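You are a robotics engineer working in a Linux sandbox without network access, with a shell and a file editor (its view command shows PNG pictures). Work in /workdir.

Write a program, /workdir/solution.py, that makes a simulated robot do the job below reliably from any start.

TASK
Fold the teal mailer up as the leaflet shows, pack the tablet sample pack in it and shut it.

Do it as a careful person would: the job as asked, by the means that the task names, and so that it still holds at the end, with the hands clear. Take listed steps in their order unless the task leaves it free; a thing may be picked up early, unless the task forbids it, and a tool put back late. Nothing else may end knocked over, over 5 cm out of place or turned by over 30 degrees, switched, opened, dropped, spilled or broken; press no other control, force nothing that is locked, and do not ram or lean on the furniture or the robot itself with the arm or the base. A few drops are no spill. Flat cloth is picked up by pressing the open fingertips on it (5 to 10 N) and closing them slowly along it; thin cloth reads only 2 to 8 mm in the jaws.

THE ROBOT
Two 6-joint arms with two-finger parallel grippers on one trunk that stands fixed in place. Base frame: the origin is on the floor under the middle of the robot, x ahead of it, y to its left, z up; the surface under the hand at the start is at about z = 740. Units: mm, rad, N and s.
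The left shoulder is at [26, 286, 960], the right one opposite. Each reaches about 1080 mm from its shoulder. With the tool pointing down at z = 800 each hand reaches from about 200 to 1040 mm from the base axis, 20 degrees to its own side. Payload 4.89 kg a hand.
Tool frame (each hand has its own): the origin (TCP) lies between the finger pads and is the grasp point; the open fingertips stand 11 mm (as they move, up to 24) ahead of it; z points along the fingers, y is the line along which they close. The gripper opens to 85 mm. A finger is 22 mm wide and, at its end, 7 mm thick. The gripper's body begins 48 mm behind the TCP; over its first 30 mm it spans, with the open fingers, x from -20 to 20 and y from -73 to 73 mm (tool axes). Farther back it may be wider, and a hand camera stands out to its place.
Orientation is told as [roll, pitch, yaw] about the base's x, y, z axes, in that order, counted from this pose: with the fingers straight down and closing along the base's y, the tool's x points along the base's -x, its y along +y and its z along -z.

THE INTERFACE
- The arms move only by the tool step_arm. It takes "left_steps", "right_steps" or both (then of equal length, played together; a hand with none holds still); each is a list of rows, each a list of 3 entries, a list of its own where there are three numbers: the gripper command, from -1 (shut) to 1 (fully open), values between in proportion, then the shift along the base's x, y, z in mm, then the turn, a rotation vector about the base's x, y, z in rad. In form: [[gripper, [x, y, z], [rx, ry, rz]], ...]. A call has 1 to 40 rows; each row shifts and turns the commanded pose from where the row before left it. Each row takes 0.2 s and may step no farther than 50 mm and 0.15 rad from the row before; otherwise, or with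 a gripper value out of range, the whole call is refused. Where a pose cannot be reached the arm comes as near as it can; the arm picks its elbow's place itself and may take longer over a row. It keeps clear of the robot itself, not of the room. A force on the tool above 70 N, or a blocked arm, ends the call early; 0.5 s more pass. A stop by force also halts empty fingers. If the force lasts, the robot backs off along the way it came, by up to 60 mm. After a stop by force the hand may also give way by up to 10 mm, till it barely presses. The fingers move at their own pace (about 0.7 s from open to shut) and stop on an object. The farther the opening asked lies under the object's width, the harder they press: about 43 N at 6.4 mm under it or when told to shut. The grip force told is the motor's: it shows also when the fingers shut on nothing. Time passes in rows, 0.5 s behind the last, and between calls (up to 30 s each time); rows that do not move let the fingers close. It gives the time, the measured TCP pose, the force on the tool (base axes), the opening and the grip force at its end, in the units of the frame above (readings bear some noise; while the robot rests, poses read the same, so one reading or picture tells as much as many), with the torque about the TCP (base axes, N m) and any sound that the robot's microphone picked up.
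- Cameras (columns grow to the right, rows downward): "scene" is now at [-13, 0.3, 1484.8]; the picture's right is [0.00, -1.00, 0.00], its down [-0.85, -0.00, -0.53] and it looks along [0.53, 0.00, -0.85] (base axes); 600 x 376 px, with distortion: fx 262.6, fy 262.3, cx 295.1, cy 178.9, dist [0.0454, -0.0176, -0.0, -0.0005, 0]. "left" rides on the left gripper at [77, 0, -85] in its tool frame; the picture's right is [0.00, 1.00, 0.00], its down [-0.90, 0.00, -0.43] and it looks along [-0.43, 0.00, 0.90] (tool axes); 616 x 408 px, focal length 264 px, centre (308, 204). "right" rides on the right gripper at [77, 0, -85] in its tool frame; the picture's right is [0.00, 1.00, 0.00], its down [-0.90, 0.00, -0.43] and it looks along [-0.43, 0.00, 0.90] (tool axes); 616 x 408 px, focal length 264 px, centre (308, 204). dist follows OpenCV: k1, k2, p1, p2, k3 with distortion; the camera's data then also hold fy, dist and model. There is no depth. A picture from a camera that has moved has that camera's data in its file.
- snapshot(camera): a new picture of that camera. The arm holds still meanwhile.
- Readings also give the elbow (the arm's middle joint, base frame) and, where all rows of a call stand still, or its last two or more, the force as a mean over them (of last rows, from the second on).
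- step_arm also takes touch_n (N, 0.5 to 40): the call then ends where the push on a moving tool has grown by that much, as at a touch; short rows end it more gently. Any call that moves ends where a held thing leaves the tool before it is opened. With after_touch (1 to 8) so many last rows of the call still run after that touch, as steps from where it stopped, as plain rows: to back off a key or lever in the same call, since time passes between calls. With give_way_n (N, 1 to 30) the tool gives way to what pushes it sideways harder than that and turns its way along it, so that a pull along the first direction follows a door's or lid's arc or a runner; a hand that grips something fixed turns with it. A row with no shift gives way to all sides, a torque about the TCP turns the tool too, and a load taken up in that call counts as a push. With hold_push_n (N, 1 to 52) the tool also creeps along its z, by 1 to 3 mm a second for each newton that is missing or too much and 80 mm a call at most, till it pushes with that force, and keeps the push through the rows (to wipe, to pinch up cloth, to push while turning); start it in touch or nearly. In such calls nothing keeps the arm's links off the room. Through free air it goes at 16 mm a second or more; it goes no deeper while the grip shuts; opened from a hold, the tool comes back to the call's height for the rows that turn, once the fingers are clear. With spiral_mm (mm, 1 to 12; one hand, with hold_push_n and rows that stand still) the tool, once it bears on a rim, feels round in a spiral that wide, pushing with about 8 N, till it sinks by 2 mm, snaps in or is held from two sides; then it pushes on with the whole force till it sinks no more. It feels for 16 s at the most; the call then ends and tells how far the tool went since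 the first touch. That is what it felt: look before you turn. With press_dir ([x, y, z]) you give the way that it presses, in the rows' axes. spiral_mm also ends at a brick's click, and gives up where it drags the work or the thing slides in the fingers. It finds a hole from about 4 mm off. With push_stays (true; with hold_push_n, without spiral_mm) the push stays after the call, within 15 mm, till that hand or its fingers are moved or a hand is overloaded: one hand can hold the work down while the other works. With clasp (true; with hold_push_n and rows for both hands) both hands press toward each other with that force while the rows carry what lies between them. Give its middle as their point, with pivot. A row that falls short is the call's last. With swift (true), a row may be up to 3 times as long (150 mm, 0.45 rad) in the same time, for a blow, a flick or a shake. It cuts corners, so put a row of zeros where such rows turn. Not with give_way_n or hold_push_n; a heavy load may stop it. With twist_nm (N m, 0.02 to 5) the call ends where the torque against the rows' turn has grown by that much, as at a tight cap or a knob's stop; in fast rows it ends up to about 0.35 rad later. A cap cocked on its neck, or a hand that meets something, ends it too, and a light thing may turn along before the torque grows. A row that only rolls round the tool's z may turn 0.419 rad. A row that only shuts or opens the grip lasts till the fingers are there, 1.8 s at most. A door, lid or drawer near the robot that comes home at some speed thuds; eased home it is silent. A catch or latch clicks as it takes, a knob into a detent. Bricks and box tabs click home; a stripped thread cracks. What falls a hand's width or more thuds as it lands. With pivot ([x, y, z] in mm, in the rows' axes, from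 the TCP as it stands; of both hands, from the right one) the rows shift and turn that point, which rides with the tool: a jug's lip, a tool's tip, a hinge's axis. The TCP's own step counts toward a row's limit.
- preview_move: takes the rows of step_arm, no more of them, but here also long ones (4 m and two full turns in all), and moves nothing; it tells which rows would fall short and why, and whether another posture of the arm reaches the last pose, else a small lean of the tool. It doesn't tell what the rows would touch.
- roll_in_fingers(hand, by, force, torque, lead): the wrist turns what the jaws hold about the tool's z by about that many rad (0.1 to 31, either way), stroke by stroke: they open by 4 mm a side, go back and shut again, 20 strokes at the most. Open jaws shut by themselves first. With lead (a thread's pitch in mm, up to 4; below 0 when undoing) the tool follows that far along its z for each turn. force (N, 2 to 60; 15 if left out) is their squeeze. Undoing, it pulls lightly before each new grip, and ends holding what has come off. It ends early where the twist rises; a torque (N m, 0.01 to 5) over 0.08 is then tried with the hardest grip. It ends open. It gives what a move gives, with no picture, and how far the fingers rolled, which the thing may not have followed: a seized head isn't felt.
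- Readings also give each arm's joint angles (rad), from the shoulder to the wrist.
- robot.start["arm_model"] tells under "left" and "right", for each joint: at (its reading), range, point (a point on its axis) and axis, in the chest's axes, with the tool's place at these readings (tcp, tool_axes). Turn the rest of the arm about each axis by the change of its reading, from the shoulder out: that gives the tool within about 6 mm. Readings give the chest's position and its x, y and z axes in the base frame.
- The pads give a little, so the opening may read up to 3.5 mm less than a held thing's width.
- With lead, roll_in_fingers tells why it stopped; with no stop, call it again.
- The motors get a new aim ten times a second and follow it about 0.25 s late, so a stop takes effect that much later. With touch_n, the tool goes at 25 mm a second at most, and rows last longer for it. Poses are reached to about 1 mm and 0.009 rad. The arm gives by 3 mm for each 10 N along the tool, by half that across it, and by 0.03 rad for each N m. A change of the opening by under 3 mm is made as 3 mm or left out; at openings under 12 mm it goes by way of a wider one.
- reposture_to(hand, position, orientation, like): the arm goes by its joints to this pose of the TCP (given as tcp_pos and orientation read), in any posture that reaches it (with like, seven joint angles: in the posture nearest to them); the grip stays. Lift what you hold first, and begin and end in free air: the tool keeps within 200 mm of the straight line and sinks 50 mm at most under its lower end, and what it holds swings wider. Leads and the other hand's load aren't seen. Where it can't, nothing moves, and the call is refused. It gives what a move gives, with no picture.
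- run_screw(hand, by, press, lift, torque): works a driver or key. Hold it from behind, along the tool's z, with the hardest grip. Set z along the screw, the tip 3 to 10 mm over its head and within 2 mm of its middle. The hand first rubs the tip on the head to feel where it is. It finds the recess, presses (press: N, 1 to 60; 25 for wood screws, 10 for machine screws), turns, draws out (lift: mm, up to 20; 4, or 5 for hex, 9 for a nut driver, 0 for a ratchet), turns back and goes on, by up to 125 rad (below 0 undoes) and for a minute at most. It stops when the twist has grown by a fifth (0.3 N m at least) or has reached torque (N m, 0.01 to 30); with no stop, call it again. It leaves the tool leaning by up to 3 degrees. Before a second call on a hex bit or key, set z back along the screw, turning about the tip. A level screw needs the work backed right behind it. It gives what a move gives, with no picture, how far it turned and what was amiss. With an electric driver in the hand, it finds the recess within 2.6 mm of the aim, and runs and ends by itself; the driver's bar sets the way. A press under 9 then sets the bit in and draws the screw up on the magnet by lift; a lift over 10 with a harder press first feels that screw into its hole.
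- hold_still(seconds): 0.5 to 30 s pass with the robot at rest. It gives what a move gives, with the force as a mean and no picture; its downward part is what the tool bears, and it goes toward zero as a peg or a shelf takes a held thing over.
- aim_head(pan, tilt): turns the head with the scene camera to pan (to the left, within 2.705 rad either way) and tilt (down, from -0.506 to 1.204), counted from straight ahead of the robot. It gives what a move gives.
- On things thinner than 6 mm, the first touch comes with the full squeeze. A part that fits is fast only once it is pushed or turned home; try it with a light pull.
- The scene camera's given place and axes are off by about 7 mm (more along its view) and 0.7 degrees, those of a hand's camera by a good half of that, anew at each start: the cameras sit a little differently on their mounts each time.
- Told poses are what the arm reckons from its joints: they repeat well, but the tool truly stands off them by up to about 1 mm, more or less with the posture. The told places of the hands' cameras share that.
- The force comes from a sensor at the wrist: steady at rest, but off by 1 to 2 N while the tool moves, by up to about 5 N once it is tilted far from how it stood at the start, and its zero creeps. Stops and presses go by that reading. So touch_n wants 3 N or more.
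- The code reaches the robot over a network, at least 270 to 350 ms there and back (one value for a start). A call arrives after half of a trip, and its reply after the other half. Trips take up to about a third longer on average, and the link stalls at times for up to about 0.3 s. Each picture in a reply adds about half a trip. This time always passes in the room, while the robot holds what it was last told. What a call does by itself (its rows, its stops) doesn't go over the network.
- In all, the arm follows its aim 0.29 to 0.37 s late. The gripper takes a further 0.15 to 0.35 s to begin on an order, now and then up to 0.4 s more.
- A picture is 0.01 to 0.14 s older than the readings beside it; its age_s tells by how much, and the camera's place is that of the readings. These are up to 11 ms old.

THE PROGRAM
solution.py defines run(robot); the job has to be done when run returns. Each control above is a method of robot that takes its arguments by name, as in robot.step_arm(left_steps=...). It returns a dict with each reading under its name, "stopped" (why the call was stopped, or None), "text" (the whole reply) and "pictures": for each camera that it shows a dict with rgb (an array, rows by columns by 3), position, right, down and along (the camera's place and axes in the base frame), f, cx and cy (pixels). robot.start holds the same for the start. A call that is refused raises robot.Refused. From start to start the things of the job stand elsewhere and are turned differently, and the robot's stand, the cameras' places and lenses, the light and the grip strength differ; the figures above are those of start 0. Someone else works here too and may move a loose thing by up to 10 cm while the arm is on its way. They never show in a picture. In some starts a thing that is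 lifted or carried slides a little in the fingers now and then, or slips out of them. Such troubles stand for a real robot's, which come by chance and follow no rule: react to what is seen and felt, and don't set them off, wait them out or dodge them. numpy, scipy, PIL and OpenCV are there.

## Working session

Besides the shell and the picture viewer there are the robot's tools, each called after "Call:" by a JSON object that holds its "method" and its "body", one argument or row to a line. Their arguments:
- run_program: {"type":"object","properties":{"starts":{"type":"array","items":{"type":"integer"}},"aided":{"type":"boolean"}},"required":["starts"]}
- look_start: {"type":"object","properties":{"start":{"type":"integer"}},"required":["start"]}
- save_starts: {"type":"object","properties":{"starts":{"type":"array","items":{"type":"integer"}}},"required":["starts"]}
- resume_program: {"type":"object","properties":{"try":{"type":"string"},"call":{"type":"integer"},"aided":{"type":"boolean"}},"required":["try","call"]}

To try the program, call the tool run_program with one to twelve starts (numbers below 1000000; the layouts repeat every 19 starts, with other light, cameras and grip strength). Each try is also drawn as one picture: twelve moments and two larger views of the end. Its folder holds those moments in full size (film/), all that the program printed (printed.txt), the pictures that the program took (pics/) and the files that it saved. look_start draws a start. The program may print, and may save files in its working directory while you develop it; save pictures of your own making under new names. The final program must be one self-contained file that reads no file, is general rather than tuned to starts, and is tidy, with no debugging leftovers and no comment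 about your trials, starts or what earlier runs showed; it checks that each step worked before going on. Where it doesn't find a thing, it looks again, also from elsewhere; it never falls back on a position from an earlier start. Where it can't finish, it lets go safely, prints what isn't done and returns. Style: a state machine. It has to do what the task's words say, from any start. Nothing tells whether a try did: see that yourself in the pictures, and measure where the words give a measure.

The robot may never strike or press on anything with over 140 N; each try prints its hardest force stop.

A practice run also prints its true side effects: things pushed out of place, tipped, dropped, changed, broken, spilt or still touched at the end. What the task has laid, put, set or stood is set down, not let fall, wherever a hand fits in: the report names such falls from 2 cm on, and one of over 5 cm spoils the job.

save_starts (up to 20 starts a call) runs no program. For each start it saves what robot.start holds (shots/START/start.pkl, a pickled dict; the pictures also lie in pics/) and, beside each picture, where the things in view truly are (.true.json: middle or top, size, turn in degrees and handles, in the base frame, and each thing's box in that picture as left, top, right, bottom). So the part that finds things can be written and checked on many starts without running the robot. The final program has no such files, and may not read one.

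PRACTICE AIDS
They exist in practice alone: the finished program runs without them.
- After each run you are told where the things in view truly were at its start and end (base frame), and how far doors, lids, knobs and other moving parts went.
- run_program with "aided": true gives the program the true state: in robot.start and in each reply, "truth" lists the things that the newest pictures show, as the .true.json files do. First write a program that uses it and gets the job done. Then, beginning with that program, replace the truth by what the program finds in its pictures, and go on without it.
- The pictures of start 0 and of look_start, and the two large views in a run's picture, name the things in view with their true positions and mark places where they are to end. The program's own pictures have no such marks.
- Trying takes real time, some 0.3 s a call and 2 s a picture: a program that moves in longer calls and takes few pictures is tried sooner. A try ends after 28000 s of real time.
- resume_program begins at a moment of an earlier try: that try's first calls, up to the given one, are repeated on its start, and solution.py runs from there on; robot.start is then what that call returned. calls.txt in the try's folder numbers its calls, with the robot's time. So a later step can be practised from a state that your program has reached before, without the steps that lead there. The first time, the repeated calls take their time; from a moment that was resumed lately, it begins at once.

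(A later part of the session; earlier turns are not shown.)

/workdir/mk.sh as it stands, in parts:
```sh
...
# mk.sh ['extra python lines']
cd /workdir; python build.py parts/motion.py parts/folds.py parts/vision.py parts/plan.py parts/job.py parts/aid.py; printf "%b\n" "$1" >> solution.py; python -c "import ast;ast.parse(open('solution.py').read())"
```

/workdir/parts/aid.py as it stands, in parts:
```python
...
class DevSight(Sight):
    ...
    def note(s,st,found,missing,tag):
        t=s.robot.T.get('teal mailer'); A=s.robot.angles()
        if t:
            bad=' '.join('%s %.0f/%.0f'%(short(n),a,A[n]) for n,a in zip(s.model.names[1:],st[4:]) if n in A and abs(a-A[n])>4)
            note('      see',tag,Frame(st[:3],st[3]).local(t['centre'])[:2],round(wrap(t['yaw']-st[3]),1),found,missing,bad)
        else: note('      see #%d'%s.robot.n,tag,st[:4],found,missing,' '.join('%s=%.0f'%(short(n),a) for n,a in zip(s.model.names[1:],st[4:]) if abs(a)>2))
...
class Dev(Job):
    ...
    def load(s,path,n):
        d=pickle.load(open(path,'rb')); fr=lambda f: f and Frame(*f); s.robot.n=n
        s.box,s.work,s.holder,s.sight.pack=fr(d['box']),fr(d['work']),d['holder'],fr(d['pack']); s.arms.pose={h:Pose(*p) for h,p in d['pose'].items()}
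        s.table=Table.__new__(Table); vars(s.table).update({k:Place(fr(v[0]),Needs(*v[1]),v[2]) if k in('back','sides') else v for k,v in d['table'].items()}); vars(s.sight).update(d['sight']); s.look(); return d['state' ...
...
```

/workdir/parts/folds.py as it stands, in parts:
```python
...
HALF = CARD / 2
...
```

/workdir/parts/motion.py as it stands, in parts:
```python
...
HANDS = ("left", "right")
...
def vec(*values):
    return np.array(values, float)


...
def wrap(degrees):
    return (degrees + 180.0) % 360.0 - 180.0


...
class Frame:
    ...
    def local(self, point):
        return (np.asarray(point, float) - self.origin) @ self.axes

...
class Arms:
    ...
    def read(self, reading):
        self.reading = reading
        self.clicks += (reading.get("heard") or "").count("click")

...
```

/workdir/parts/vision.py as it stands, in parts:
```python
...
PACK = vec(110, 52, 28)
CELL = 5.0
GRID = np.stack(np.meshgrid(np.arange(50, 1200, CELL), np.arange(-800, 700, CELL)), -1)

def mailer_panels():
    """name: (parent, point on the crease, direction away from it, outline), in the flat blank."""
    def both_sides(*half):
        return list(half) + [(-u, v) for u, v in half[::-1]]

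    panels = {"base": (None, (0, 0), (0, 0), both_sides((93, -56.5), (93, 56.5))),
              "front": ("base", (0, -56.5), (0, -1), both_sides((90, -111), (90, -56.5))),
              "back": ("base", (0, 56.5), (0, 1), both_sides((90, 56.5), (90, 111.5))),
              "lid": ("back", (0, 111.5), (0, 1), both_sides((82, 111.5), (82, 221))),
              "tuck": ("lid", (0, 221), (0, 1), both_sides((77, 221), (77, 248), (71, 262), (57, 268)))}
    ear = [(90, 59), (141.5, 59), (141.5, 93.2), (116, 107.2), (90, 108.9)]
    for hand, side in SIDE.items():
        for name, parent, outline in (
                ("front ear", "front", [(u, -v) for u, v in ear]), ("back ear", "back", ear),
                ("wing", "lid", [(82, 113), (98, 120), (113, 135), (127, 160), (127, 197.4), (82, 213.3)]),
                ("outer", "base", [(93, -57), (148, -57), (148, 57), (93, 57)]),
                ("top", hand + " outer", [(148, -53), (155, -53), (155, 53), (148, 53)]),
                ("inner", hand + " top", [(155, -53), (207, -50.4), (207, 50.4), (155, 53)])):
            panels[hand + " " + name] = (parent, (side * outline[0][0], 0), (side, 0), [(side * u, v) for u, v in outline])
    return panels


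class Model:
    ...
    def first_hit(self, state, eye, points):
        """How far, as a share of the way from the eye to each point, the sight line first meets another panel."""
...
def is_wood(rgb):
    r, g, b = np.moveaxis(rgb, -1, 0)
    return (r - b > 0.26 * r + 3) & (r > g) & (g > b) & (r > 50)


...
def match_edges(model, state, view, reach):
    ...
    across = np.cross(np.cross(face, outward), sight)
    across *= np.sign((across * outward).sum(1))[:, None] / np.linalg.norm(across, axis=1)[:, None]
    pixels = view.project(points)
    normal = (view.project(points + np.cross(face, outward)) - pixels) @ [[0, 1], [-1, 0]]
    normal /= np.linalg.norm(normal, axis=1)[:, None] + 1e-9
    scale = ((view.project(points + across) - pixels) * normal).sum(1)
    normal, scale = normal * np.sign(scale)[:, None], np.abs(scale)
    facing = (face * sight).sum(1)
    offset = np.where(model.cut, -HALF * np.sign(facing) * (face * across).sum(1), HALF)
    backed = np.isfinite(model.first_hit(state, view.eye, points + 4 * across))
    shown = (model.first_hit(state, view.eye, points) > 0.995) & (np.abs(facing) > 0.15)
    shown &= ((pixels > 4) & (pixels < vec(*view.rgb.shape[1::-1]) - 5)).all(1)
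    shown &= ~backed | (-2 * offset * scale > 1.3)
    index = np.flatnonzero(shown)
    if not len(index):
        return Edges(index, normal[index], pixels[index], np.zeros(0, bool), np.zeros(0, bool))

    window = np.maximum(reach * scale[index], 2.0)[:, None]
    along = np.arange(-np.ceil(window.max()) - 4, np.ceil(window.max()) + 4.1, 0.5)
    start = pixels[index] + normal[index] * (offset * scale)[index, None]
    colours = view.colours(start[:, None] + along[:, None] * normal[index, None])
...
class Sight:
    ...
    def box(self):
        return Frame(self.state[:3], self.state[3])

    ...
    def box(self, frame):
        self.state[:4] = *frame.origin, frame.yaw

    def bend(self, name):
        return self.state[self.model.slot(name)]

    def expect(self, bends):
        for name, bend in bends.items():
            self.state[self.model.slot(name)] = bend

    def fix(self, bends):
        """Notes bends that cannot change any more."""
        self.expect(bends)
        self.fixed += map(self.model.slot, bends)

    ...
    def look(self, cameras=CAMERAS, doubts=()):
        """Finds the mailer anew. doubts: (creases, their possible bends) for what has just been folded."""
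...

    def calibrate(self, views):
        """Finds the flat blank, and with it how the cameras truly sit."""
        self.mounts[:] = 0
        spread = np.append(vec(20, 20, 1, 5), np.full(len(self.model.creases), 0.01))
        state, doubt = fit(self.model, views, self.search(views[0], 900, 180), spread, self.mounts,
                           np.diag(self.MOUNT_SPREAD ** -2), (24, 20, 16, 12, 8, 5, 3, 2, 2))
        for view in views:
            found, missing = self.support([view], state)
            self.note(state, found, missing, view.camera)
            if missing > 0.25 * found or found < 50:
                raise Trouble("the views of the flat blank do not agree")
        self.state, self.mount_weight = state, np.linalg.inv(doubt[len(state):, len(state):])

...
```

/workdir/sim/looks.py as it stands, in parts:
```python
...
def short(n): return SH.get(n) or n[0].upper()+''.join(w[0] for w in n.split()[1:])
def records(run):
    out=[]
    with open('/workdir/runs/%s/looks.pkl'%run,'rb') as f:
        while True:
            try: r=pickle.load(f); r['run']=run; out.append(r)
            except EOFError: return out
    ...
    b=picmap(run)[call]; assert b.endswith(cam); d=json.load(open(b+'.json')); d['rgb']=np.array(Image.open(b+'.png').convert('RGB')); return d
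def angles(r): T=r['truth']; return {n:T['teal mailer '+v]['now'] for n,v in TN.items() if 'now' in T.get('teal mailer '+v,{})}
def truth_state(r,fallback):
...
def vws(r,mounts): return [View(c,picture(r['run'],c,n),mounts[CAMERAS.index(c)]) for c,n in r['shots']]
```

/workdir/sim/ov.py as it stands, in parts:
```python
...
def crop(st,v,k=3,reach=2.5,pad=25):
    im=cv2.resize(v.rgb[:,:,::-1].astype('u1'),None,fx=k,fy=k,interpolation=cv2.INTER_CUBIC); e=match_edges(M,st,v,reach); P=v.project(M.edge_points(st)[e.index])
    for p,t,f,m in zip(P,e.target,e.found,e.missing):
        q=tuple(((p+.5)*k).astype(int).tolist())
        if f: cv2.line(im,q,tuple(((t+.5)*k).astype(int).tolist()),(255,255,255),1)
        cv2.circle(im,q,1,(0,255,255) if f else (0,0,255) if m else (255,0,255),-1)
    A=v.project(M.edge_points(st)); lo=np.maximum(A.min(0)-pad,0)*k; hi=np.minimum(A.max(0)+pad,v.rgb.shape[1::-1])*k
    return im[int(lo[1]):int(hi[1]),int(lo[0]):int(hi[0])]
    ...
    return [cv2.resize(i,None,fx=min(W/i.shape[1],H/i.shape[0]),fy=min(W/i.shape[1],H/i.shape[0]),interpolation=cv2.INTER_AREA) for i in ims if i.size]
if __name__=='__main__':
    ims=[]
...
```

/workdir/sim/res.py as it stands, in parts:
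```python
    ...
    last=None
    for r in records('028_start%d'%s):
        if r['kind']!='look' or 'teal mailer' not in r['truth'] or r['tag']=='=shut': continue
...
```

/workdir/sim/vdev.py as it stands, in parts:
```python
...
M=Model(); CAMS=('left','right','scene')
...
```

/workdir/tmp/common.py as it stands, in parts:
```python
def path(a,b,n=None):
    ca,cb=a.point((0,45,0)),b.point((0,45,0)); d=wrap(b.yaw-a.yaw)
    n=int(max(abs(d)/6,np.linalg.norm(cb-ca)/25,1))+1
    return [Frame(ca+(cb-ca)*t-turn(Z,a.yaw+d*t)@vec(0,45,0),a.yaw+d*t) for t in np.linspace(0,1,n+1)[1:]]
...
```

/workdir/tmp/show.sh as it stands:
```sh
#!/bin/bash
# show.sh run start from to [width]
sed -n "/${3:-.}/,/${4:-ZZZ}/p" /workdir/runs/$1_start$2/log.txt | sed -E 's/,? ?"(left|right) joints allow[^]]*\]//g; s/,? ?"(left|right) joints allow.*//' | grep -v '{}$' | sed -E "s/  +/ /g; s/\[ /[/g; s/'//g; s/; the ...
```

```bash
cd /workdir; python - <<'EOF'
s=open('parts/vision.py').read()
s=s.replace("""    offset = np.where(model.cut, -HALF * np.sign(facing) * (face * across).sum(1), HALF)
    backed = np.isfinite(model.first_hit(state, view.eye, points + 4 * across))
""","""    rise, run = (face * across).sum(1), (outward * across).sum(1)
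    offset = np.where(model.cut, -HALF * np.sign(facing) * rise, HALF - CREASE_RADIUS * (np.abs(rise) + run - 1))
    backed = np.isfinite([model.first_hit(state, view.eye, points + beyond * across) for beyond in (1, 4)]).any(0)
""")
s=s.replace("shown &= ~backed | (-2 * offset * scale > 1.3)","shown &= ~backed | model.cut & (-2 * offset * scale > 1.3)")
s=s.replace("CELL = 5.0\n","CREASE_RADIUS = 4.0\nCELL = 5.0\n")
s=s.replace("vec(20, 20, 1, 5)","vec(20, 20, 0.01, 5)")
open('parts/vision.py','w').write(s)
EOF
cd sim; cat > replay.py <<'EOF'
from looks import *
import vision
NEW={'outer':89.5,'top':93,'inner':86.5}
class R(Sight):
    def snap(s,cameras=None): s.views=vws(s.r,s.mounts); return s.views
    def note(s,st,f,m,tag): s.last=(f,m,tag)
def replay(run,only=None,quiet=False):
    g=R(None); out=[]
    for r in records(run):
        g.r=r
        if r['kind']=='calibrate':
            if len(r['shots'])>1: g.state=r['state'].copy(); g.state[2]=740; g.calibrate(vws(r,g.mounts))
            continue
        if r['kind']!='look' or only and not any(o in r['tag'] for o in only): continue
        g.state=r['state'].copy(); g.state[2]=740; g.fixed=list(r['fixed']); doubts=list(r['doubts']); A=angles(r)
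        dn=[n for d in doubts for n in d[0]]
        for h in HANDS:
            if g.bend(h+' outer')>80: g.expect({h+' '+k:v for k,v in NEW.items()})
            if g.bend(h+' wing')>80 and h+' wing' not in dn: g.fix({h+' wing':95})
            if g.bend('front')>60 and abs(g.bend(h+' front ear'))<3 and h+' front ear' not in dn: g.expect({h+' front ear':-7})
        doubts=[(n,[tuple(NEW.values()) if tuple(np.atleast_1d(x))==(90,86,94) else x for x in o]) for n,o in doubts]
        t0=time.process_time(); ok=True
        try: g.look(None,doubts)
        except Trouble: ok=False
        t=r['truth'].get('teal mailer'); e=np.append(g.box.local(t['centre'])[:2],wrap(t['yaw']-g.state[3])); out.append(e)
        bad=' '.join('%s %.0f/%.0f'%(short(n),a,A[n]) for n,a in zip(M.names[1:],g.state[4:]) if n in A and abs(a-A[n])>4)
        if not quiet or bad or not ok or np.abs(e).max()>2.2 or g.last[2]>1: print(run[4:],r['shots'][0][1],r['tag'],len(r['shots']),'' if ok else 'FAIL',e,*g.last,'%.1fs'%(time.process_time()-t0),bad,flush=True)
    print(run,'mean',np.mean(out,0),'sd',np.std(out,0))
if __name__=='__main__':
    for run in sys.argv[1].split(','): replay(run if '_' in run else '028_start'+run,sys.argv[2:],True)
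EOF
export OMP_NUM_THREADS=1 OPENBLAS_NUM_THREADS=1; python replay.py 0,1,4 > ../tmp/r1.txt & python replay.py 9,12,10 > ../tmp/r2.txt; wait; cat ../tmp/r1.txt ../tmp/r2.txt | cut -c1-130
```

```text
start0 22 =front_wall 3  [-0.4  0.7  0.3] 340 62 2 2.2s 
start0 41 =front_wall 3  [-0.1 -0.7  0.6] 679 19 1 1.6s Lfe 0/-6 Rfe 1/-6
start0 51 =turn_blank 3  [-0.3 -1.6  0.5] 335 21 1 1.1s F 84/89
start0 93 =ears left 2  [-0.1  0.   0.6] 267 15 1 0.7s F 88/84
start0 97 =ears left 3  [ 0.6 -0.1  0.4] 359 40 2 2.1s 
start0 132 =side left 3  [-0.2 -0.2  1.3] 311 34 2 3.2s 
start0 138 =side right 2  [-1.6 -3.7  1.1] 239 17 1 0.9s Rfe 95/87 Rbe 92/84
start0 155 =side right 3  [-1.  -1.3  0.1] 323 35 2 3.3s 
start0 161 =pack 2  [-0.3 -0.7  0.5] 271 30 2 2.2s 
start0 176 =wing left 2  [-1.  -0.9  1.3] 222 27 2 2.2s 
start0 180 =wing left 3  [-0.1 -0.8  0.2] 344 44 2 2.8s 
start0 186 =wing left 3  [-0.6 -0.5  1. ] 338 42 2 5.5s 
start0 192 =wing right 2  [-1.2 -3.5  0.1] 234 20 1 1.0s 
start0 196 =wing right 3  [-1.6 -1.3  0.6] 317 36 2 2.7s 
start0 208 =tuck 2  [-0.7 -0.6  0.7] 252 40 2 1.9s 
start0 214 =tuck 3 FAIL [-1.  -0.4  0.8] 238 89 2 4.0s tuck -1/42
start0 224 =shut 3  [-0.4 -0.9  0.7] 584 26 1 2.1s lid 84/90
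028_start0 mean [-0.6 -0.9  0.7] sd [0.5 0.9 0.3]
start1 22 =front_wall 3  [ 0.3 -0.9 -0.1] 385 56 2 2.2s 
start1 36 =front_wall 3  [ 1.  -1.6  0.1] 561 31 1 1.4s Lfe -0/-10 Rfe 1/-10
start1 46 =turn_blank 3  [-0.9 -0.6  0.6] 323 15 1 0.6s Rfe -6/-10
start1 69 =ears right 2  [-1.3 -0.1  0.8] 254 29 2 1.7s 
start1 82 =ears right 3  [-1.4 -0.5  0.4] 379 31 1 3.4s Rbe 110/86
start1 92 =ears left 3  [-1.2 -0.5  0.9] 358 51 2 2.1s 
start1 100 =ears left 3  [-1.1 -0.9  0.9] 389 45 2 7.3s Rbe 90/86
start1 104 =straighten 3  [-1.  -0.2  0.9] 391 55 2 1.5s Rbe 90/86
start1 110 =straighten 3  [-0.7 -0.6  0.8] 386 48 2 2.1s Rbe 90/86
start1 114 =side left 3  [-0.7 -0.8  0.8] 386 58 2 1.6s Rbe 90/86
start1 127 =side left 3  [-1.1 -0.7  0.2] 334 26 1 0.9s Rbe 90/86
start1 133 =side right 2  [-2.8 -3.5  0.2] 261 31 2 1.3s Rbe 90/86
start1 156 =pack 2  [-2.4 -0.5  0.8] 258 14 1 0.5s 
start1 171 =wing left 2  [-1.9 -3.7  1. ] 228 23 2 1.2s 
start1 175 =wing left 3  [-2.  -1.7  0.2] 318 59 2 1.4s 
start1 181 =wing left 3  [-2.1 -1.8  0.5] 331 55 2 3.5s 
start1 187 =wing right 2  [-2.6 -3.2  1. ] 234 19 1 0.5s 
start1 209 =tuck 3  [-1.2 -1.1  0.5] 257 55 2 2.7s 
start1 220 =shut 3 FAIL [-214.8  -14.6   88.4] 1 522 2 2.8s lid -2/48 tuck 88/-72
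start1 230 =shut 3 FAIL [-35.4 210.9   2. ] 31 480 2 2.7s lid 48/21 tuck 88/-48
start1 240 =shut 3 FAIL [-1.  2. -1.] 4 272 2 2.8s 
028_start1 mean [-8.7  5.2  3.1] sd [36.9 36.5 15.1]
start4 22 =front_wall 3  [-1.4 -0.7 -0.2] 356 44 2 1.5s 
start4 36 =front_wall 3  [-1.3 -1.  -0.4] 596 71 2 2.5s Lfe -0/-14
start4 46 =turn_blank 3  [ 0.2 -2.5 -0.2] 336 20 1 0.6s F 85/89 Rfe -8/-14
start4 50 =back_wall 3  [ 1.  -1.5 -0.2] 332 20 1 0.6s Rfe -9/-14
start4 69 =back_wall 2  [ 0.4 -1.5 -0.7] 212 6 1 0.5s Rfe -9/-14
start4 73 =back_wall 3  [ 1.  -2.3 -0.3] 323 26 1 0.6s Lfe -10/-14
start4 87 =back_wall 3  [ 0.9 -1.3 -0.6] 662 28 2 4.4s 
start4 92 =back_wall 2  [ 0.3 -0.7 -0.7] 200 11 1 0.5s Rfe -9/-13
start4 111 =back_wall 3 FAIL [-80.7  64.2  19.8] 282 378 2 4.5s B 90/13 Lfe -7/1 Lbe -20/1 Rfe -7/-13
start4 116 =back_wall 2 FAIL [0. 0. 0.] 163 201 2 1.2s Lfe -7/1 Rfe -7/-13 Rbe -20/0
start4 121 =back_wall 3  [ 1.7 -5.4 -0.3] 304 49 2 1.5s F 90/83 B 4/12 Lfe -7/1 Rfe -7/-13 Rbe -17/0
start4 140 =back_wall 2  [ 0.5 -2.3  0.3] 238 11 1 0.5s 
start4 144 =back_wall 3  [ 0.5 -1.3  0.1] 317 35 2 1.6s Lfe -6/1
start4 158 =back_wall 3  [ 1.4 -2.  -0.1] 577 79 2 5.8s 
start4 163 =ears right 2  [ 1.1 -1.8 -0. ] 186 29 2 1.4s Rfe -8/-13
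start4 168 =ears right 3  [ 0.9 -1.4  0.2] 312 30 1 0.6s Rfe -9/-13
start4 182 =ears left 2  [ 1.2 -0.1 -0.1] 217 33 2 1.4s 
start4 186 =ears left 3  [ 1.4 -1.7 -0.5] 345 54 2 1.7s 
start4 194 =ears left 3  [ 1.5 -1.4 -0.4] 379 45 2 6.3s Ro -7/0
start4 198 =straighten 3  [ 0.8 -1.6 -0.5] 382 47 2 1.5s Ro -7/0
start4 204 =straighten 3  [ 1.4 -2.1 -1. ] 358 58 2 2.3s Ro -7/0
start4 208 =side left 3  [ 1.  -1.7 -0.3] 361 59 2 1.6s Ro -7/0
start4 221 =side left 2  [ 0.4 -0.  -0.5] 246 45 2 1.3s 
028_start4 mean [-2.2  0.7  0.4] sd [14.6 11.8  3.6]
start9 22 =front_wall 3  [0.8 0.6 0.6] 301 38 2 2.2s 
start9 36 =front_wall 3  [ 0.4 -0.3 -0. ] 613 51 1 2.0s Lfe -0/-8 Rfe 0/-8
start9 41 =turn_blank 2  [ 0.  -0.1 -0.1] 192 24 2 1.9s 
start9 46 =turn_blank 3  [-0.8 -1.4  0.3] 323 12 1 1.0s F 84/90
start9 64 =back_wall 3  [0.1 0.1 0.5] 595 71 2 7.8s 
start9 92 =ears left 3  [ 0.9  0.  -0. ] 366 44 2 2.1s 
start9 133 =side right 2  [-1.2 -1.2  0.6] 241 6 1 0.8s Rfe 92/87 Rbe 90/85
start9 150 =side right 3  [-1.1 -1.2  0.6] 319 32 2 3.2s 
start9 171 =wing left 2  [-0.5 -3.4 -0.1] 236 25 2 1.7s 
start9 175 =wing left 3  [ 0.6 -0.8  0.5] 315 32 2 2.2s 
start9 181 =wing left 3  [0.3 0.1 0.5] 328 29 2 5.0s 
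start9 187 =wing right 2  [-0.8 -2.6  0.8] 236 32 2 1.9s 
start9 197 =wing right 3  [-0.9 -0.8  0.2] 336 46 2 4.7s 
start9 219 =shut 3  [-0.2 -1.   0. ] 552 68 2 4.7s tuck 88/32
start9 229 =shut 3  [-0.  -0.9  0.1] 588 53 1 2.3s tuck 88/30
start9 239 =shut 3  [-0.6 -0.5  0.5] 618 41 1 2.2s tuck 67/30
028_start9 mean [-0.2 -0.7  0.3] sd [0.8 0.8 0.3]
start12 12 =front_wall 3  [-0.4 -0.  -0.2] 381 49 2 2.5s 
start12 31 =front_wall 3  [-0.3 -0.3  0.1] 686 19 1 1.9s Lfe -1/-6 Rfe -1/-6
start12 41 =turn_blank 3  [ 0.2 -0.4 -0.3] 322 7 1 1.1s Rfe -2/-6
start12 64 =ears right 2  [-0.6 -0.2  0. ] 240 8 1 0.8s F 86/78
start12 77 =ears right 3  [-0.1  0.2 -0.2] 396 26 1 3.6s Rbe 110/86
start12 128 =side right 2  [-0.7 -0.4  0. ] 251 25 1 0.5s Rfe 93/88
start12 200 =wing left 2  [ 0.7 -2.5  1. ] 222 22 2 1.2s 
start12 216 =wing right 2  [-1.  -0.6 -0.3] 223 37 2 1.3s 
start12 238 =tuck 3  [-1.1 -0.4 -0.4] 276 37 2 2.7s 
start12 250 =shut 3  [-0.1 -0.5  0.1] 526 105 2 2.8s lid 50/56 tuck 88/-1
028_start12 mean [-0.1 -0.5 -0. ] sd [0.5 0.5 0.2]
start10 22 =front_wall 3  [-1.2  1.2  0.7] 298 40 2 1.5s 
start10 40 =front_wall 3  [-0.9  1.9  0.5] 284 43 2 1.5s 
start10 53 =front_wall 3  [-1.   1.7  0.5] 279 33 2 1.5s 
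start10 66 =front_wall 3  [-0.6  1.1  0.9] 279 32 2 1.5s 
start10 79 =front_wall 3  [-1.4  1.   1.2] 259 30 2 1.4s 
start10 83 =front_wall 3  [-0.7  0.9  0.9] 252 27 2 1.5s 
start10 87 =front_wall 3  [-1.4  1.1  1.3] 255 29 2 1.4s 
028_start10 mean [-1.   0.7  0.9] sd [0.3 0.7 0.3]
```

```bash
cd /workdir/sim; sed -i 's/cv2.circle(im,q,1,/cv2.circle(im,q,3 if m else 1,/' ov.py; python ov.py t 028_start0:214 028_start1:104 028_start0:138 028_start0:22
```

```text
(no output)
```

View /workdir/tmp/a.png

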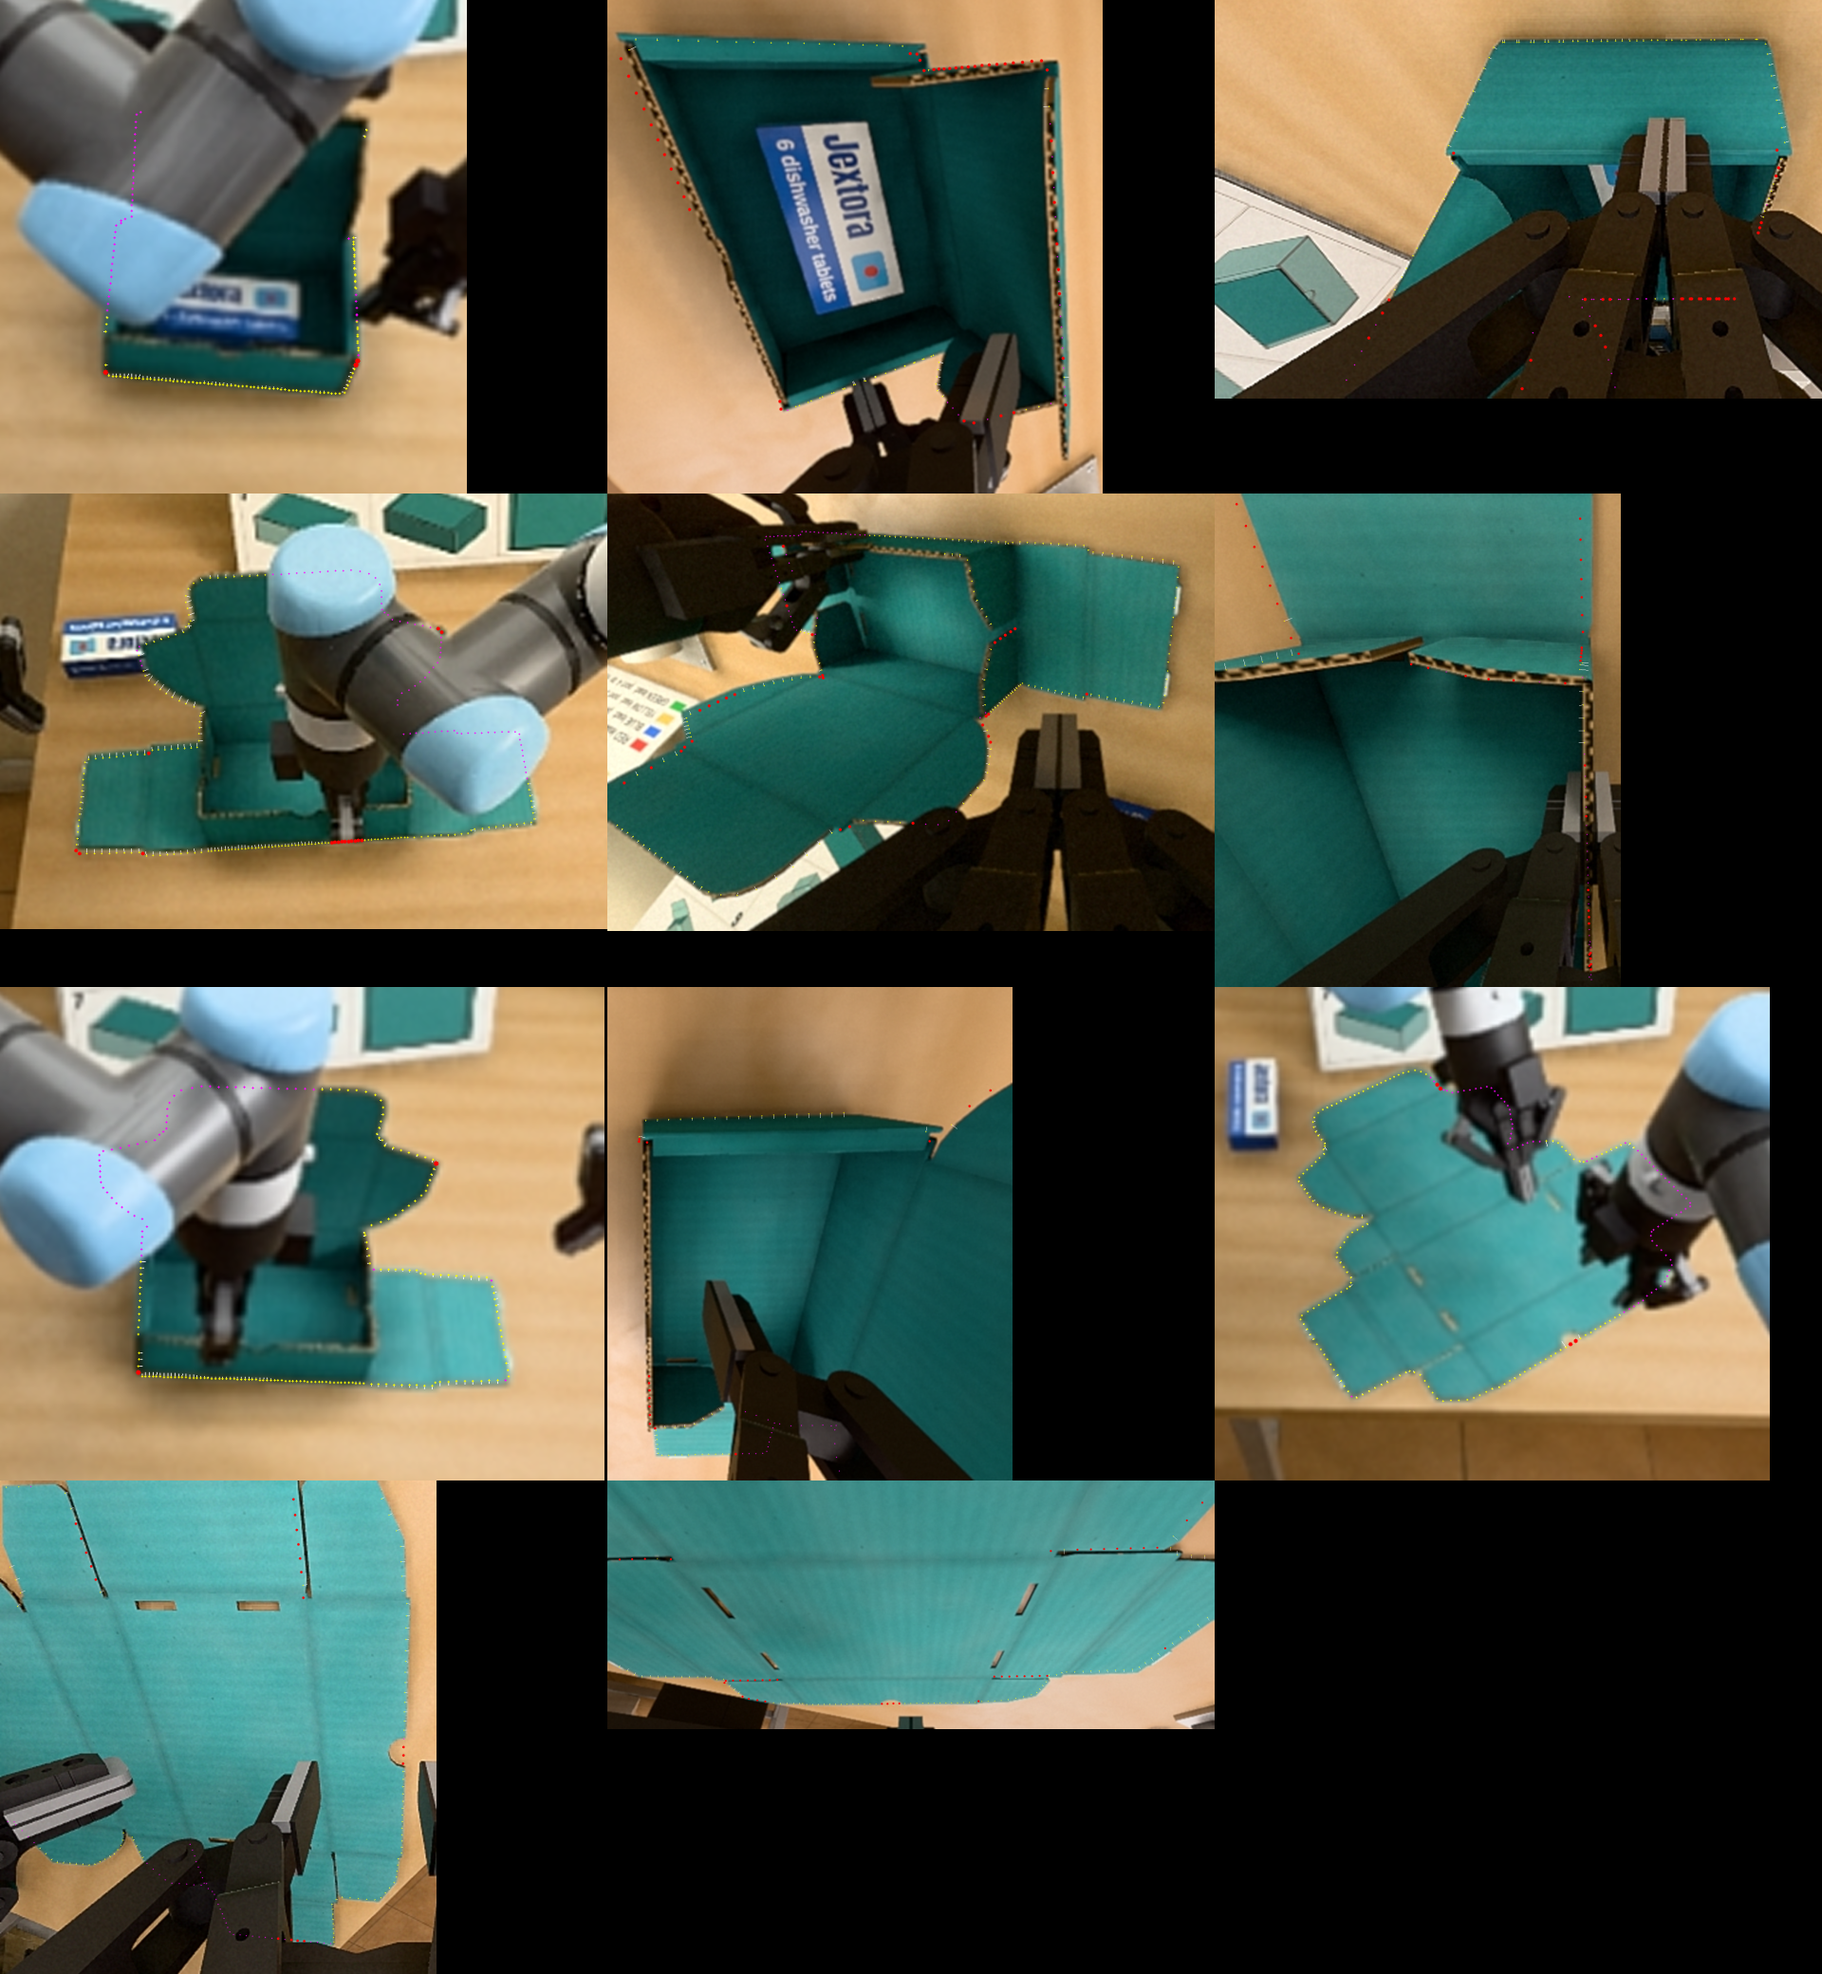

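```bash
cd /workdir; python - <<'EOF'
import sys,glob; sys.path[:0]=['/workdir/sim']
from looks import *
rows=[]
for d in sorted(glob.glob('shots/*')):
    try: s=pickle.load(open(d+'/start.pkl','rb'))
    except Exception as e: continue
    row=[]
    for c in ('left','right'):
        rgb=s['pictures'][c]['rgb'].astype('f4'); w=is_wood(rgb); r=rgb[...,0][w]
        dark=r[r<95]; row+= [len(dark)/w.size*100, np.percentile(dark,90) if len(dark) else 0, np.median(r)]
    rgb=s['pictures']['scene']['rgb'].astype('f4'); r=rgb[...,0][is_wood(rgb)]; row.append(np.percentile(r,80))
    rows.append(row)
rows=np.array(rows); print(len(rows)); print(np.percentile(rows,[0,10,50,90,100],axis=0))
for run,call in (('028_start0',214),('028_start1',104),('028_start4',198),('028_start9',209),('028_start12',238)):
    r=[r for r in records(run) if r['kind']=='look' and r['shots'][0][1]==call][0]
    for v in vws(r,r['mounts']):
        x=v.rgb[...,0][is_wood(v.rgb)]; print(run,v.camera,np.histogram(x,[50,60,70,80,90,100,120,150,256])[0]*1000//v.rgb[...,0].size)
EOF
```

```text
50
[[  1.3  87.  104.    0.3  72.  131.  170. ]
 [  1.9  91.  133.4   0.7  76.  187.  181.7]
 [  3.4  92.  150.5   2.2  84.  223.  211. ]
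 [  7.4  93.  167.    6.6  91.  243.  234. ]
 [ 18.4  94.  205.    7.7  93.  253.  254. ]]
028_start0 scene [ 2  2  3  4  9 73 55 82]
028_start0 left [  5   3   2   3   3   6  31 257]
028_start0 right [ 52   0   0   0   1   6  23 541]
028_start1 scene [  4   5  12  15  49  53  33 166]
028_start1 left [  2   4   8  12  22 154  87 247]
028_start1 right [  2   1   1   2   8  27  55 324]
028_start4 scene [  4   6  12  16  25  62  30 175]
028_start4 left [  2   4  14  25  92 139  13 265]
028_start4 right [ 48   3   1   1   2   2  11 411]
028_start9 scene [  1   1   2   4   7  37 136 171]
028_start9 left [  2   3   2   2   2  11  68 207]
028_start9 right [  2   1   0   0   1  12  30 595]
028_start12 scene [ 3  6 10 26 74 90 31 92]
028_start12 left [  1   2   2   2   2   7  42 297]
028_start12 right [  1   5  10  11  11  30  44 534]
```

```bash
cd /workdir; grep -h -B0 "out of reach" runs/028_start*/log.txt | cut -c1-330 | head -12; echo; grep -h -A22 "step_arm" runs/028_start9/texts.txt | grep -B12 -A12 "out of reach" | cut -c1-420 | head -50
```

```text
   #31 63.2 {'right hand out of reach, approached as far as the arm can': "row 2 (row 2: the arm would meet the robot's body; short by 9.0 mm and 0.07 rad)", "right joints allow a turn about the tool's z of": [4.363, -1.745]}
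--
   #33 70.2 {'right hand out of reach, approached as far as the arm can': "row 1 (row 1: the arm would meet the robot's body; short by 9.0 mm and 0.0 rad)", "right joints allow a turn about the tool's z of": [4.189, -1.745]}
--
   #44 94.5 {'right hand out of reach, approached as far as the arm can': "row 2 (row 2: the arm would meet the robot's body; short by 11.0 mm and 0.035 rad)", "right joints allow a turn about the tool's z of": [4.189, -1.745]}
--
   #46 101.4 {'right hand out of reach, approached as far as the arm can': "row 1 (row 1: the arm would meet the robot's body; short by 10.0 mm and 0.0 rad)", "right joints allow a turn about the tool's z of": [4.189, -1.745]}
--
   #57 124.8 {'right hand out of reach, approached as far as the arm can': "row 2 (row 2: the arm would meet the robot's body; short by 15.0 mm and 0.035 rad)", "right joints allow a turn about the tool's z of": [4.363, -1.745]}
--
   #59 131.8 {'right hand out of reach, approached as far as the arm can': "row 1 (row 1: the arm would meet the robot's body; short by 4.0 mm and 0.0 rad)", "right joints allow a turn about the tool's z of": [4.363, -1.745]}
--

left_gripper_width: 0.0
left_grip_force: 15.3
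left_joint angles: [0.737, 0.593, 0.0, 2.367, 3.478, 1.415, 0.021]
left_elbow: [232.1, 255.0, 1311.9]
right_tcp_pos: [407.7, -128.1, 944.1]
right_orientation: [0.988, -0.745, -0.009]
right_contact_force: [1.2, -1.0, 0.5]
right_ft_torque: [-0.1, -0.01, -0.16]
right_gripper_width: 60.1
right_grip_force: 0.9
right_joint angles: [-0.176, 0.182, 0.0, 2.773, 3.468, 0.482, -0.269]
right_elbow: [137.0, -426.9, 1378.1]
right hand out of reach, approached as far as the arm can: row 13 (row 13: the arm would meet the robot's body; short by 6.0 mm and 0.017 rad)
right joints allow a turn about the tool's z of: [3.316, -2.793]
chest position: [-0.2, 0.2, 960.0]
chest axes: [[1.0, 0.0, 0.0004], [0.0, 1.0, -0.0001], [-0.0004, 0.0001, 1.0]]
head pan, tilt: [-0.272, 1.037]
#57 step_arm t: 135.9
left_tcp_pos: [325.5, -51.7, 768.4]
left_orientation: [-0.166, -0.515, -0.712]
left_contact_force: [-2.2, 4.6, 32.8]
left_ft_torque: [-0.03, 0.14, -0.06]
left_gripper_width: 0.0
left_grip_force: 14.8
left_joint angles: [0.737, 0.593, 0.0, 2.367, 3.478, 1.415, 0.021]
```

```bash
cd /workdir; tmp/show.sh 028 4 "=back_wall" "=ears right" 170 | grep -v "see " | head -60; tmp/show.sh 028 10 "=front_wall" ZZ 170 | head -24
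```

```text
107.4 =back_wall #48 l[0,0,0] w3 r[0,1,0] w0 [0 -2 6] 0 1 F=89 Lfe=-14 Rfe=-14
119.6 tilted l[0,0,0] w3 r[1,2,1] w60 [-3 -1 25] 0 9 F=89 Lfe=-14 Lbe=2 Lo=4 Lt=2 Rfe=-14
127.9 under l[-5,-4,44] w0 r[0,2,1] w60 [-5 -1 5] 1 0 F=86 B=3 lid=2 Lfe=-14 Rfe=-14
 #56 131.4 {right hand out of reach, approached as far as the arm can: "row 13 (row 13: the arm would meet the robots body; short by 23.0 mm and 0.052 rad)"}
131.4 raised l[-5,-4,44] w0 r[0,4,1] w60 [-5 -1 5] 1 0 F=86 B=68 lid=11 Lfe=-14 Rfe=-14
141.4 hold l[4,-4,29] w87 r[1,-1,0] w0 [-5 -1 6] 1 0 F=86 B=29 Lfe=-14
149.0 over l[4,-4,28] w88 r[1,-1,0] w0 [-5 -1 6] 1 0 F=86 B=29 Lfe=-14 Rfe=-14
157.8 held l[4,-4,28] w88 r[1,0,0] w0 [-5 -1 6] 1 0 F=86 B=29 Lfe=-14 Rfe=-14
160.8 back up l[4,-4,28] w88 r[2,-1,0] w0 [-5 -1 6] 1 0 F=86 B=23 Lfe=-14
 #62 162.1 {stopped: stopped in row 3 (left hand): the held thing left the tool, stopped
166.8 =back_wall #66 l[-1,1,1] w0 r[0,1,0] w0 [0 -1 6] -1 0 Lfe=-14 Rfe=-14
185.8 gripped l[-1,-1,0] w3 r[0,1,0] w0 [1 0 6] 0 0 F=90 B=23 Lfe=-14 Rfe=-14
195.1 tilted l[0,1,0] w3 r[0,1,1] w60 [-2 -1 24] 0 9 F=87 B=15 lid=-3 Lfe=-14 Lbe=5 Lo=7 Rfe=-14
203.2 under l[-2,-4,42] w3 r[0,2,1] w60 [-23 58 6] 45 0 F=99 B=25 Lfe=-13 Rfe=-14
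 #79 206.9 {right hand out of reach, approached as far as the arm can: "row 13 (row 13: the arm would meet the robots body; short by 21.0 mm and 0.052 rad)"}
206.9 raised l[-1,-3,41] w3 r[-1,2,1] w60 [-23 59 6] 45 0 F=99 B=25 Lfe=-13 Rfe=-13
216.1 hold l[1,2,37] w80 r[0,-1,-1] w0 [-107 51 5] 12 0 F=92 B=25 Lfe=-6
223.7 over l[0,0,34] w80 r[1,-1,0] w0 [-107 49 5] 12 0 F=94 B=25 Lfe=-5 Rfe=-13
232.5 held l[1,-1,34] w81 r[1,-1,0] w0 [-107 48 5] 12 0 F=95 B=25 Lfe=-5 Rfe=-13
235.4 back up l[2,-2,33] w81 r[2,-1,0] w0 [-107 48 5] 12 0 F=95 B=25 Lfe=-5
 #85 236.8 {stopped: stopped in row 3 (left hand): the held thing left the tool, stopped
 HELPED left back ear
241.4 =back_wall #89 l[-2,0,0] w0 r[0,0,0] w0 [0 -1 5] 0 0 F=86 B=25 Lfe=-10 Rfe=-13
259.6 gripped l[-1,-1,0] w3 r[1,0,0] w0 [1 0 6] 0 0 F=90 B=25 Lfe=-10 Rfe=-13
262.2 carried l[-2,0,0] w3 r[1,1,0] w0 [1 0 6] 0 1 F=89 B=25 Lfe=-10 Rfe=-13
270.9 tilted l[-1,0,1] w3 r[2,1,4] w61 [-2 0 24] 0 9 F=88 B=15 lid=-3 Lfe=-10 Lbe=5 Lo=7 Rfe=-13
279.2 under l[-2,-4,43] w3 r[-1,2,2] w60 [-21 59 6] 45 0 F=99 B=24 Lfe=-11 Rfe=-13
 #103 282.9 {right hand out of reach, approached as far as the arm can: "row 13 (row 13: the arm would meet the robots body; short by 21.0 mm and 0.052 rad)"}
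282.9 raised l[-2,-4,44] w3 r[0,2,1] w61 [-21 59 6] 45 0 F=99 B=24 Lfe=-11 Rfe=-13
291.5 hold l[5,-5,32] w86 r[2,-2,0] w0 [-81 62 6] 21 0 F=86 B=4 lid=-4 Lfe=5
299.0 over l[4,-4,29] w88 r[1,-1,0] w0 [-81 62 6] 20 0 F=86 B=4 Lfe=6 Rfe=-13
307.9 held l[3,-4,29] w88 r[1,-1,0] w0 [-81 62 6] 20 0 F=86 B=4 Lfe=6 Rfe=-13
311.1 back up l[3,-5,29] w88 r[2,-2,0] w0 [-81 62 6] 20 0 F=86 B=4 lid=-4 Lfe=6
 #109 312.4 {stopped: stopped in row 3 (left hand): the held thing left the tool, stopped
 HELPED pose the mailer does not show as expected
 HELPED back
 HELPED left back ear
317.0 =back_wall #113 l[-1,1,1] w0 r[1,0,1] w0 [0 0 17] 0 12 F=86 B=13 Rfe=-13
 HELPED pose the mailer does not show as expected
336.4 gripped l[0,-1,0] w3 r[1,0,0] w0 [1 -1 16] 0 10 F=80 B=12 Rfe=-13
338.6 carried l[-1,0,0] w3 r[0,0,0] w0 [0 -1 16] 0 11 F=79 B=12 Rfe=-13
 HELPED pose None
347.6 tilted l[0,0,1] w3 r[0,2,2] w60 [-3 0 35] 0 13 F=80 B=12 Lo=2 Lt=3 Li=2 Rfe=-13
355.9 under l[-4,-4,41] w0 r[0,2,1] w60 [-4 -1 5] 0 0 F=86 B=12 lid=-2 Rfe=-13
 #127 359.6 {right hand out of reach, approached as far as the arm can: "row 13 (row 13: the arm would meet the robots body; short by 23.0 mm and 0.052 rad)"}
359.6 raised l[-3,-3,40] w0 r[1,4,0] w60 [-4 -1 5] 0 0 F=86 B=69 lid=9 Rfe=-13
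369.0 hold l[2,-3,30] w85 r[2,-1,0] w0 [-4 -1 6] 0 0 F=86 B=30
377.4 over l[3,-3,29] w86 r[1,0,0] w0 [-4 -1 6] 0 0 F=86 B=30 Rfe=-13
386.3 held l[3,-2,28] w86 r[1,0,0] w0 [-4 -1 6] 0 0 F=86 B=30 Rfe=-13
389.2 back up l[3,-3,28] w86 r[1,-2,0] w0 [-4 -1 6] 0 0 F=86 B=23
 #133 390.7 {stopped: stopped in row 3 (left hand): the held thing left the tool, stopped
395.6 =back_wall #137 l[-1,0,1] w0 r[0,2,0] w0 [0 -1 6] 0 1 Rfe=-13
410.0 gripped l[0,-1,0] w3 r[0,1,0] w0 [0 1 6] 0 1 F=89 B=23 Rfe=-13
419.1 tilted l[-1,0,1] w3 r[1,1,3] w61 [-3 0 26] 0 9 F=89 B=13 lid=-3 Lo=3 Lt=4 Li=2 Rfe=-13
427.5 under l[-5,-3,41] w0 r[1,2,2] w61 [-3 1 5] -1 0 F=86 B=17 lid=-2 Rfe=-13
 #150 431.1 {right hand out of reach, approached as far as the arm can: "row 13 (row 13: the arm would meet the robots body; short by 21.0 mm and 0.052 rad)"}
431.1 raised l[-4,-3,41] w0 r[0,4,1] w61 [-3 1 5] -1 0 F=86 B=71 lid=8 Rfe=-13
440.4 hold l[2,-3,29] w86 r[2,-1,0] w0 [-3 1 6] -1 0 F=86 B=32
448.0 over l[1,-4,27] w88 r[2,5,19] w0 [-3 -2 5] -1 0 F=86 B=138 lid=27 Lbe=-3 Rbe=-3
456.9 held l[0,-4,27] w88 r[2,4,17] w0 [-3 -2 5] -1 0 F=85 B=140 lid=24 Lbe=-8 Rbe=-8
 36.6 =front_wall #20 l[-1,0,0] w0 r[0,0,0] w0 [-1 0 2] 1 0 
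 see 2 [-1.5 1.2] 0.7 303 44 
 54.8 table l[-7,-5,33] w0 r[1,0,4] w40 [-1 1 2] 1 0 
 56.9 edge l[-7,-5,34] w0 r[1,-3,0] w40 [-1 1 2] 1 0 
 56.9 -0.9 -1.1 l[-7,-5,34] w0 r[1,-3,0] w40 [-1 1 2] 1 0 
 59.9 creased l[-5,-1,32] w0 r[0,-13,6] w43 [0 3 2] 1 0 F=42
 61.8 let go l[-5,-2,32] w0 r[0,0,0] w40 [0 3 2] 1 0 F=16
 #31 63.2 {right hand out of reach, approached as far as the arm can: "row 2 (row 2: the arm would meet the robots body; short by 9.0 mm and 0.07 rad)"}
 63.2 over l[-5,-1,32] w0 r[0,0,1] w0 [0 3 2] 1 0 F=16
 69.1 held l[-5,-1,32] w0 r[0,0,1] w0 [0 3 2] 1 0 F=16
 #33 70.2 {right hand out of reach, approached as far as the arm can: "row 1 (row 1: the arm would meet the robots body; short by 9.0 mm and 0.0 rad)"}
 71.7 front up l[0,0,-2] w0 r[0,0,1] w0 [0 3 3] 1 0 F=16
 see 1 [-0.4 0.6] 1.1 664 11 
 77.9 =front_wall #38 l[-1,0,0] w0 r[0,0,0] w0 [0 1 3] 1 0 F=16
 see 2 [-1.1 2. ] 0.4 294 46 
 92.5 let go l[-8,-7,34] w0 r[1,0,1] w40 [-1 2 2] 0 0 F=11
 #44 94.5 {right hand out of reach, approached as far as the arm can: "row 2 (row 2: the arm would meet the robots body; short by 11.0 mm and 0.035 rad)"}
 94.5 over l[-7,-6,34] w0 r[0,0,1] w0 [-1 2 2] 0 0 F=13
100.3 held l[-7,-6,33] w0 r[0,0,1] w0 [-1 2 2] 0 0 F=13
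 #46 101.4 {right hand out of reach, approached as far as the arm can: "row 1 (row 1: the arm would meet the robots body; short by 10.0 mm and 0.0 rad)"}
102.9 front up l[-1,0,-2] w0 r[0,0,1] w0 [-1 2 3] 0 0 F=13
 see 1 [-1.4 0.6] 0.7 651 12 
109.1 =front_wall #51 l[-1,0,0] w0 r[1,0,0] w0 [-1 1 3] 1 0 F=13
 see 2 [-1.2 2. ] 0.5 284 34 
```

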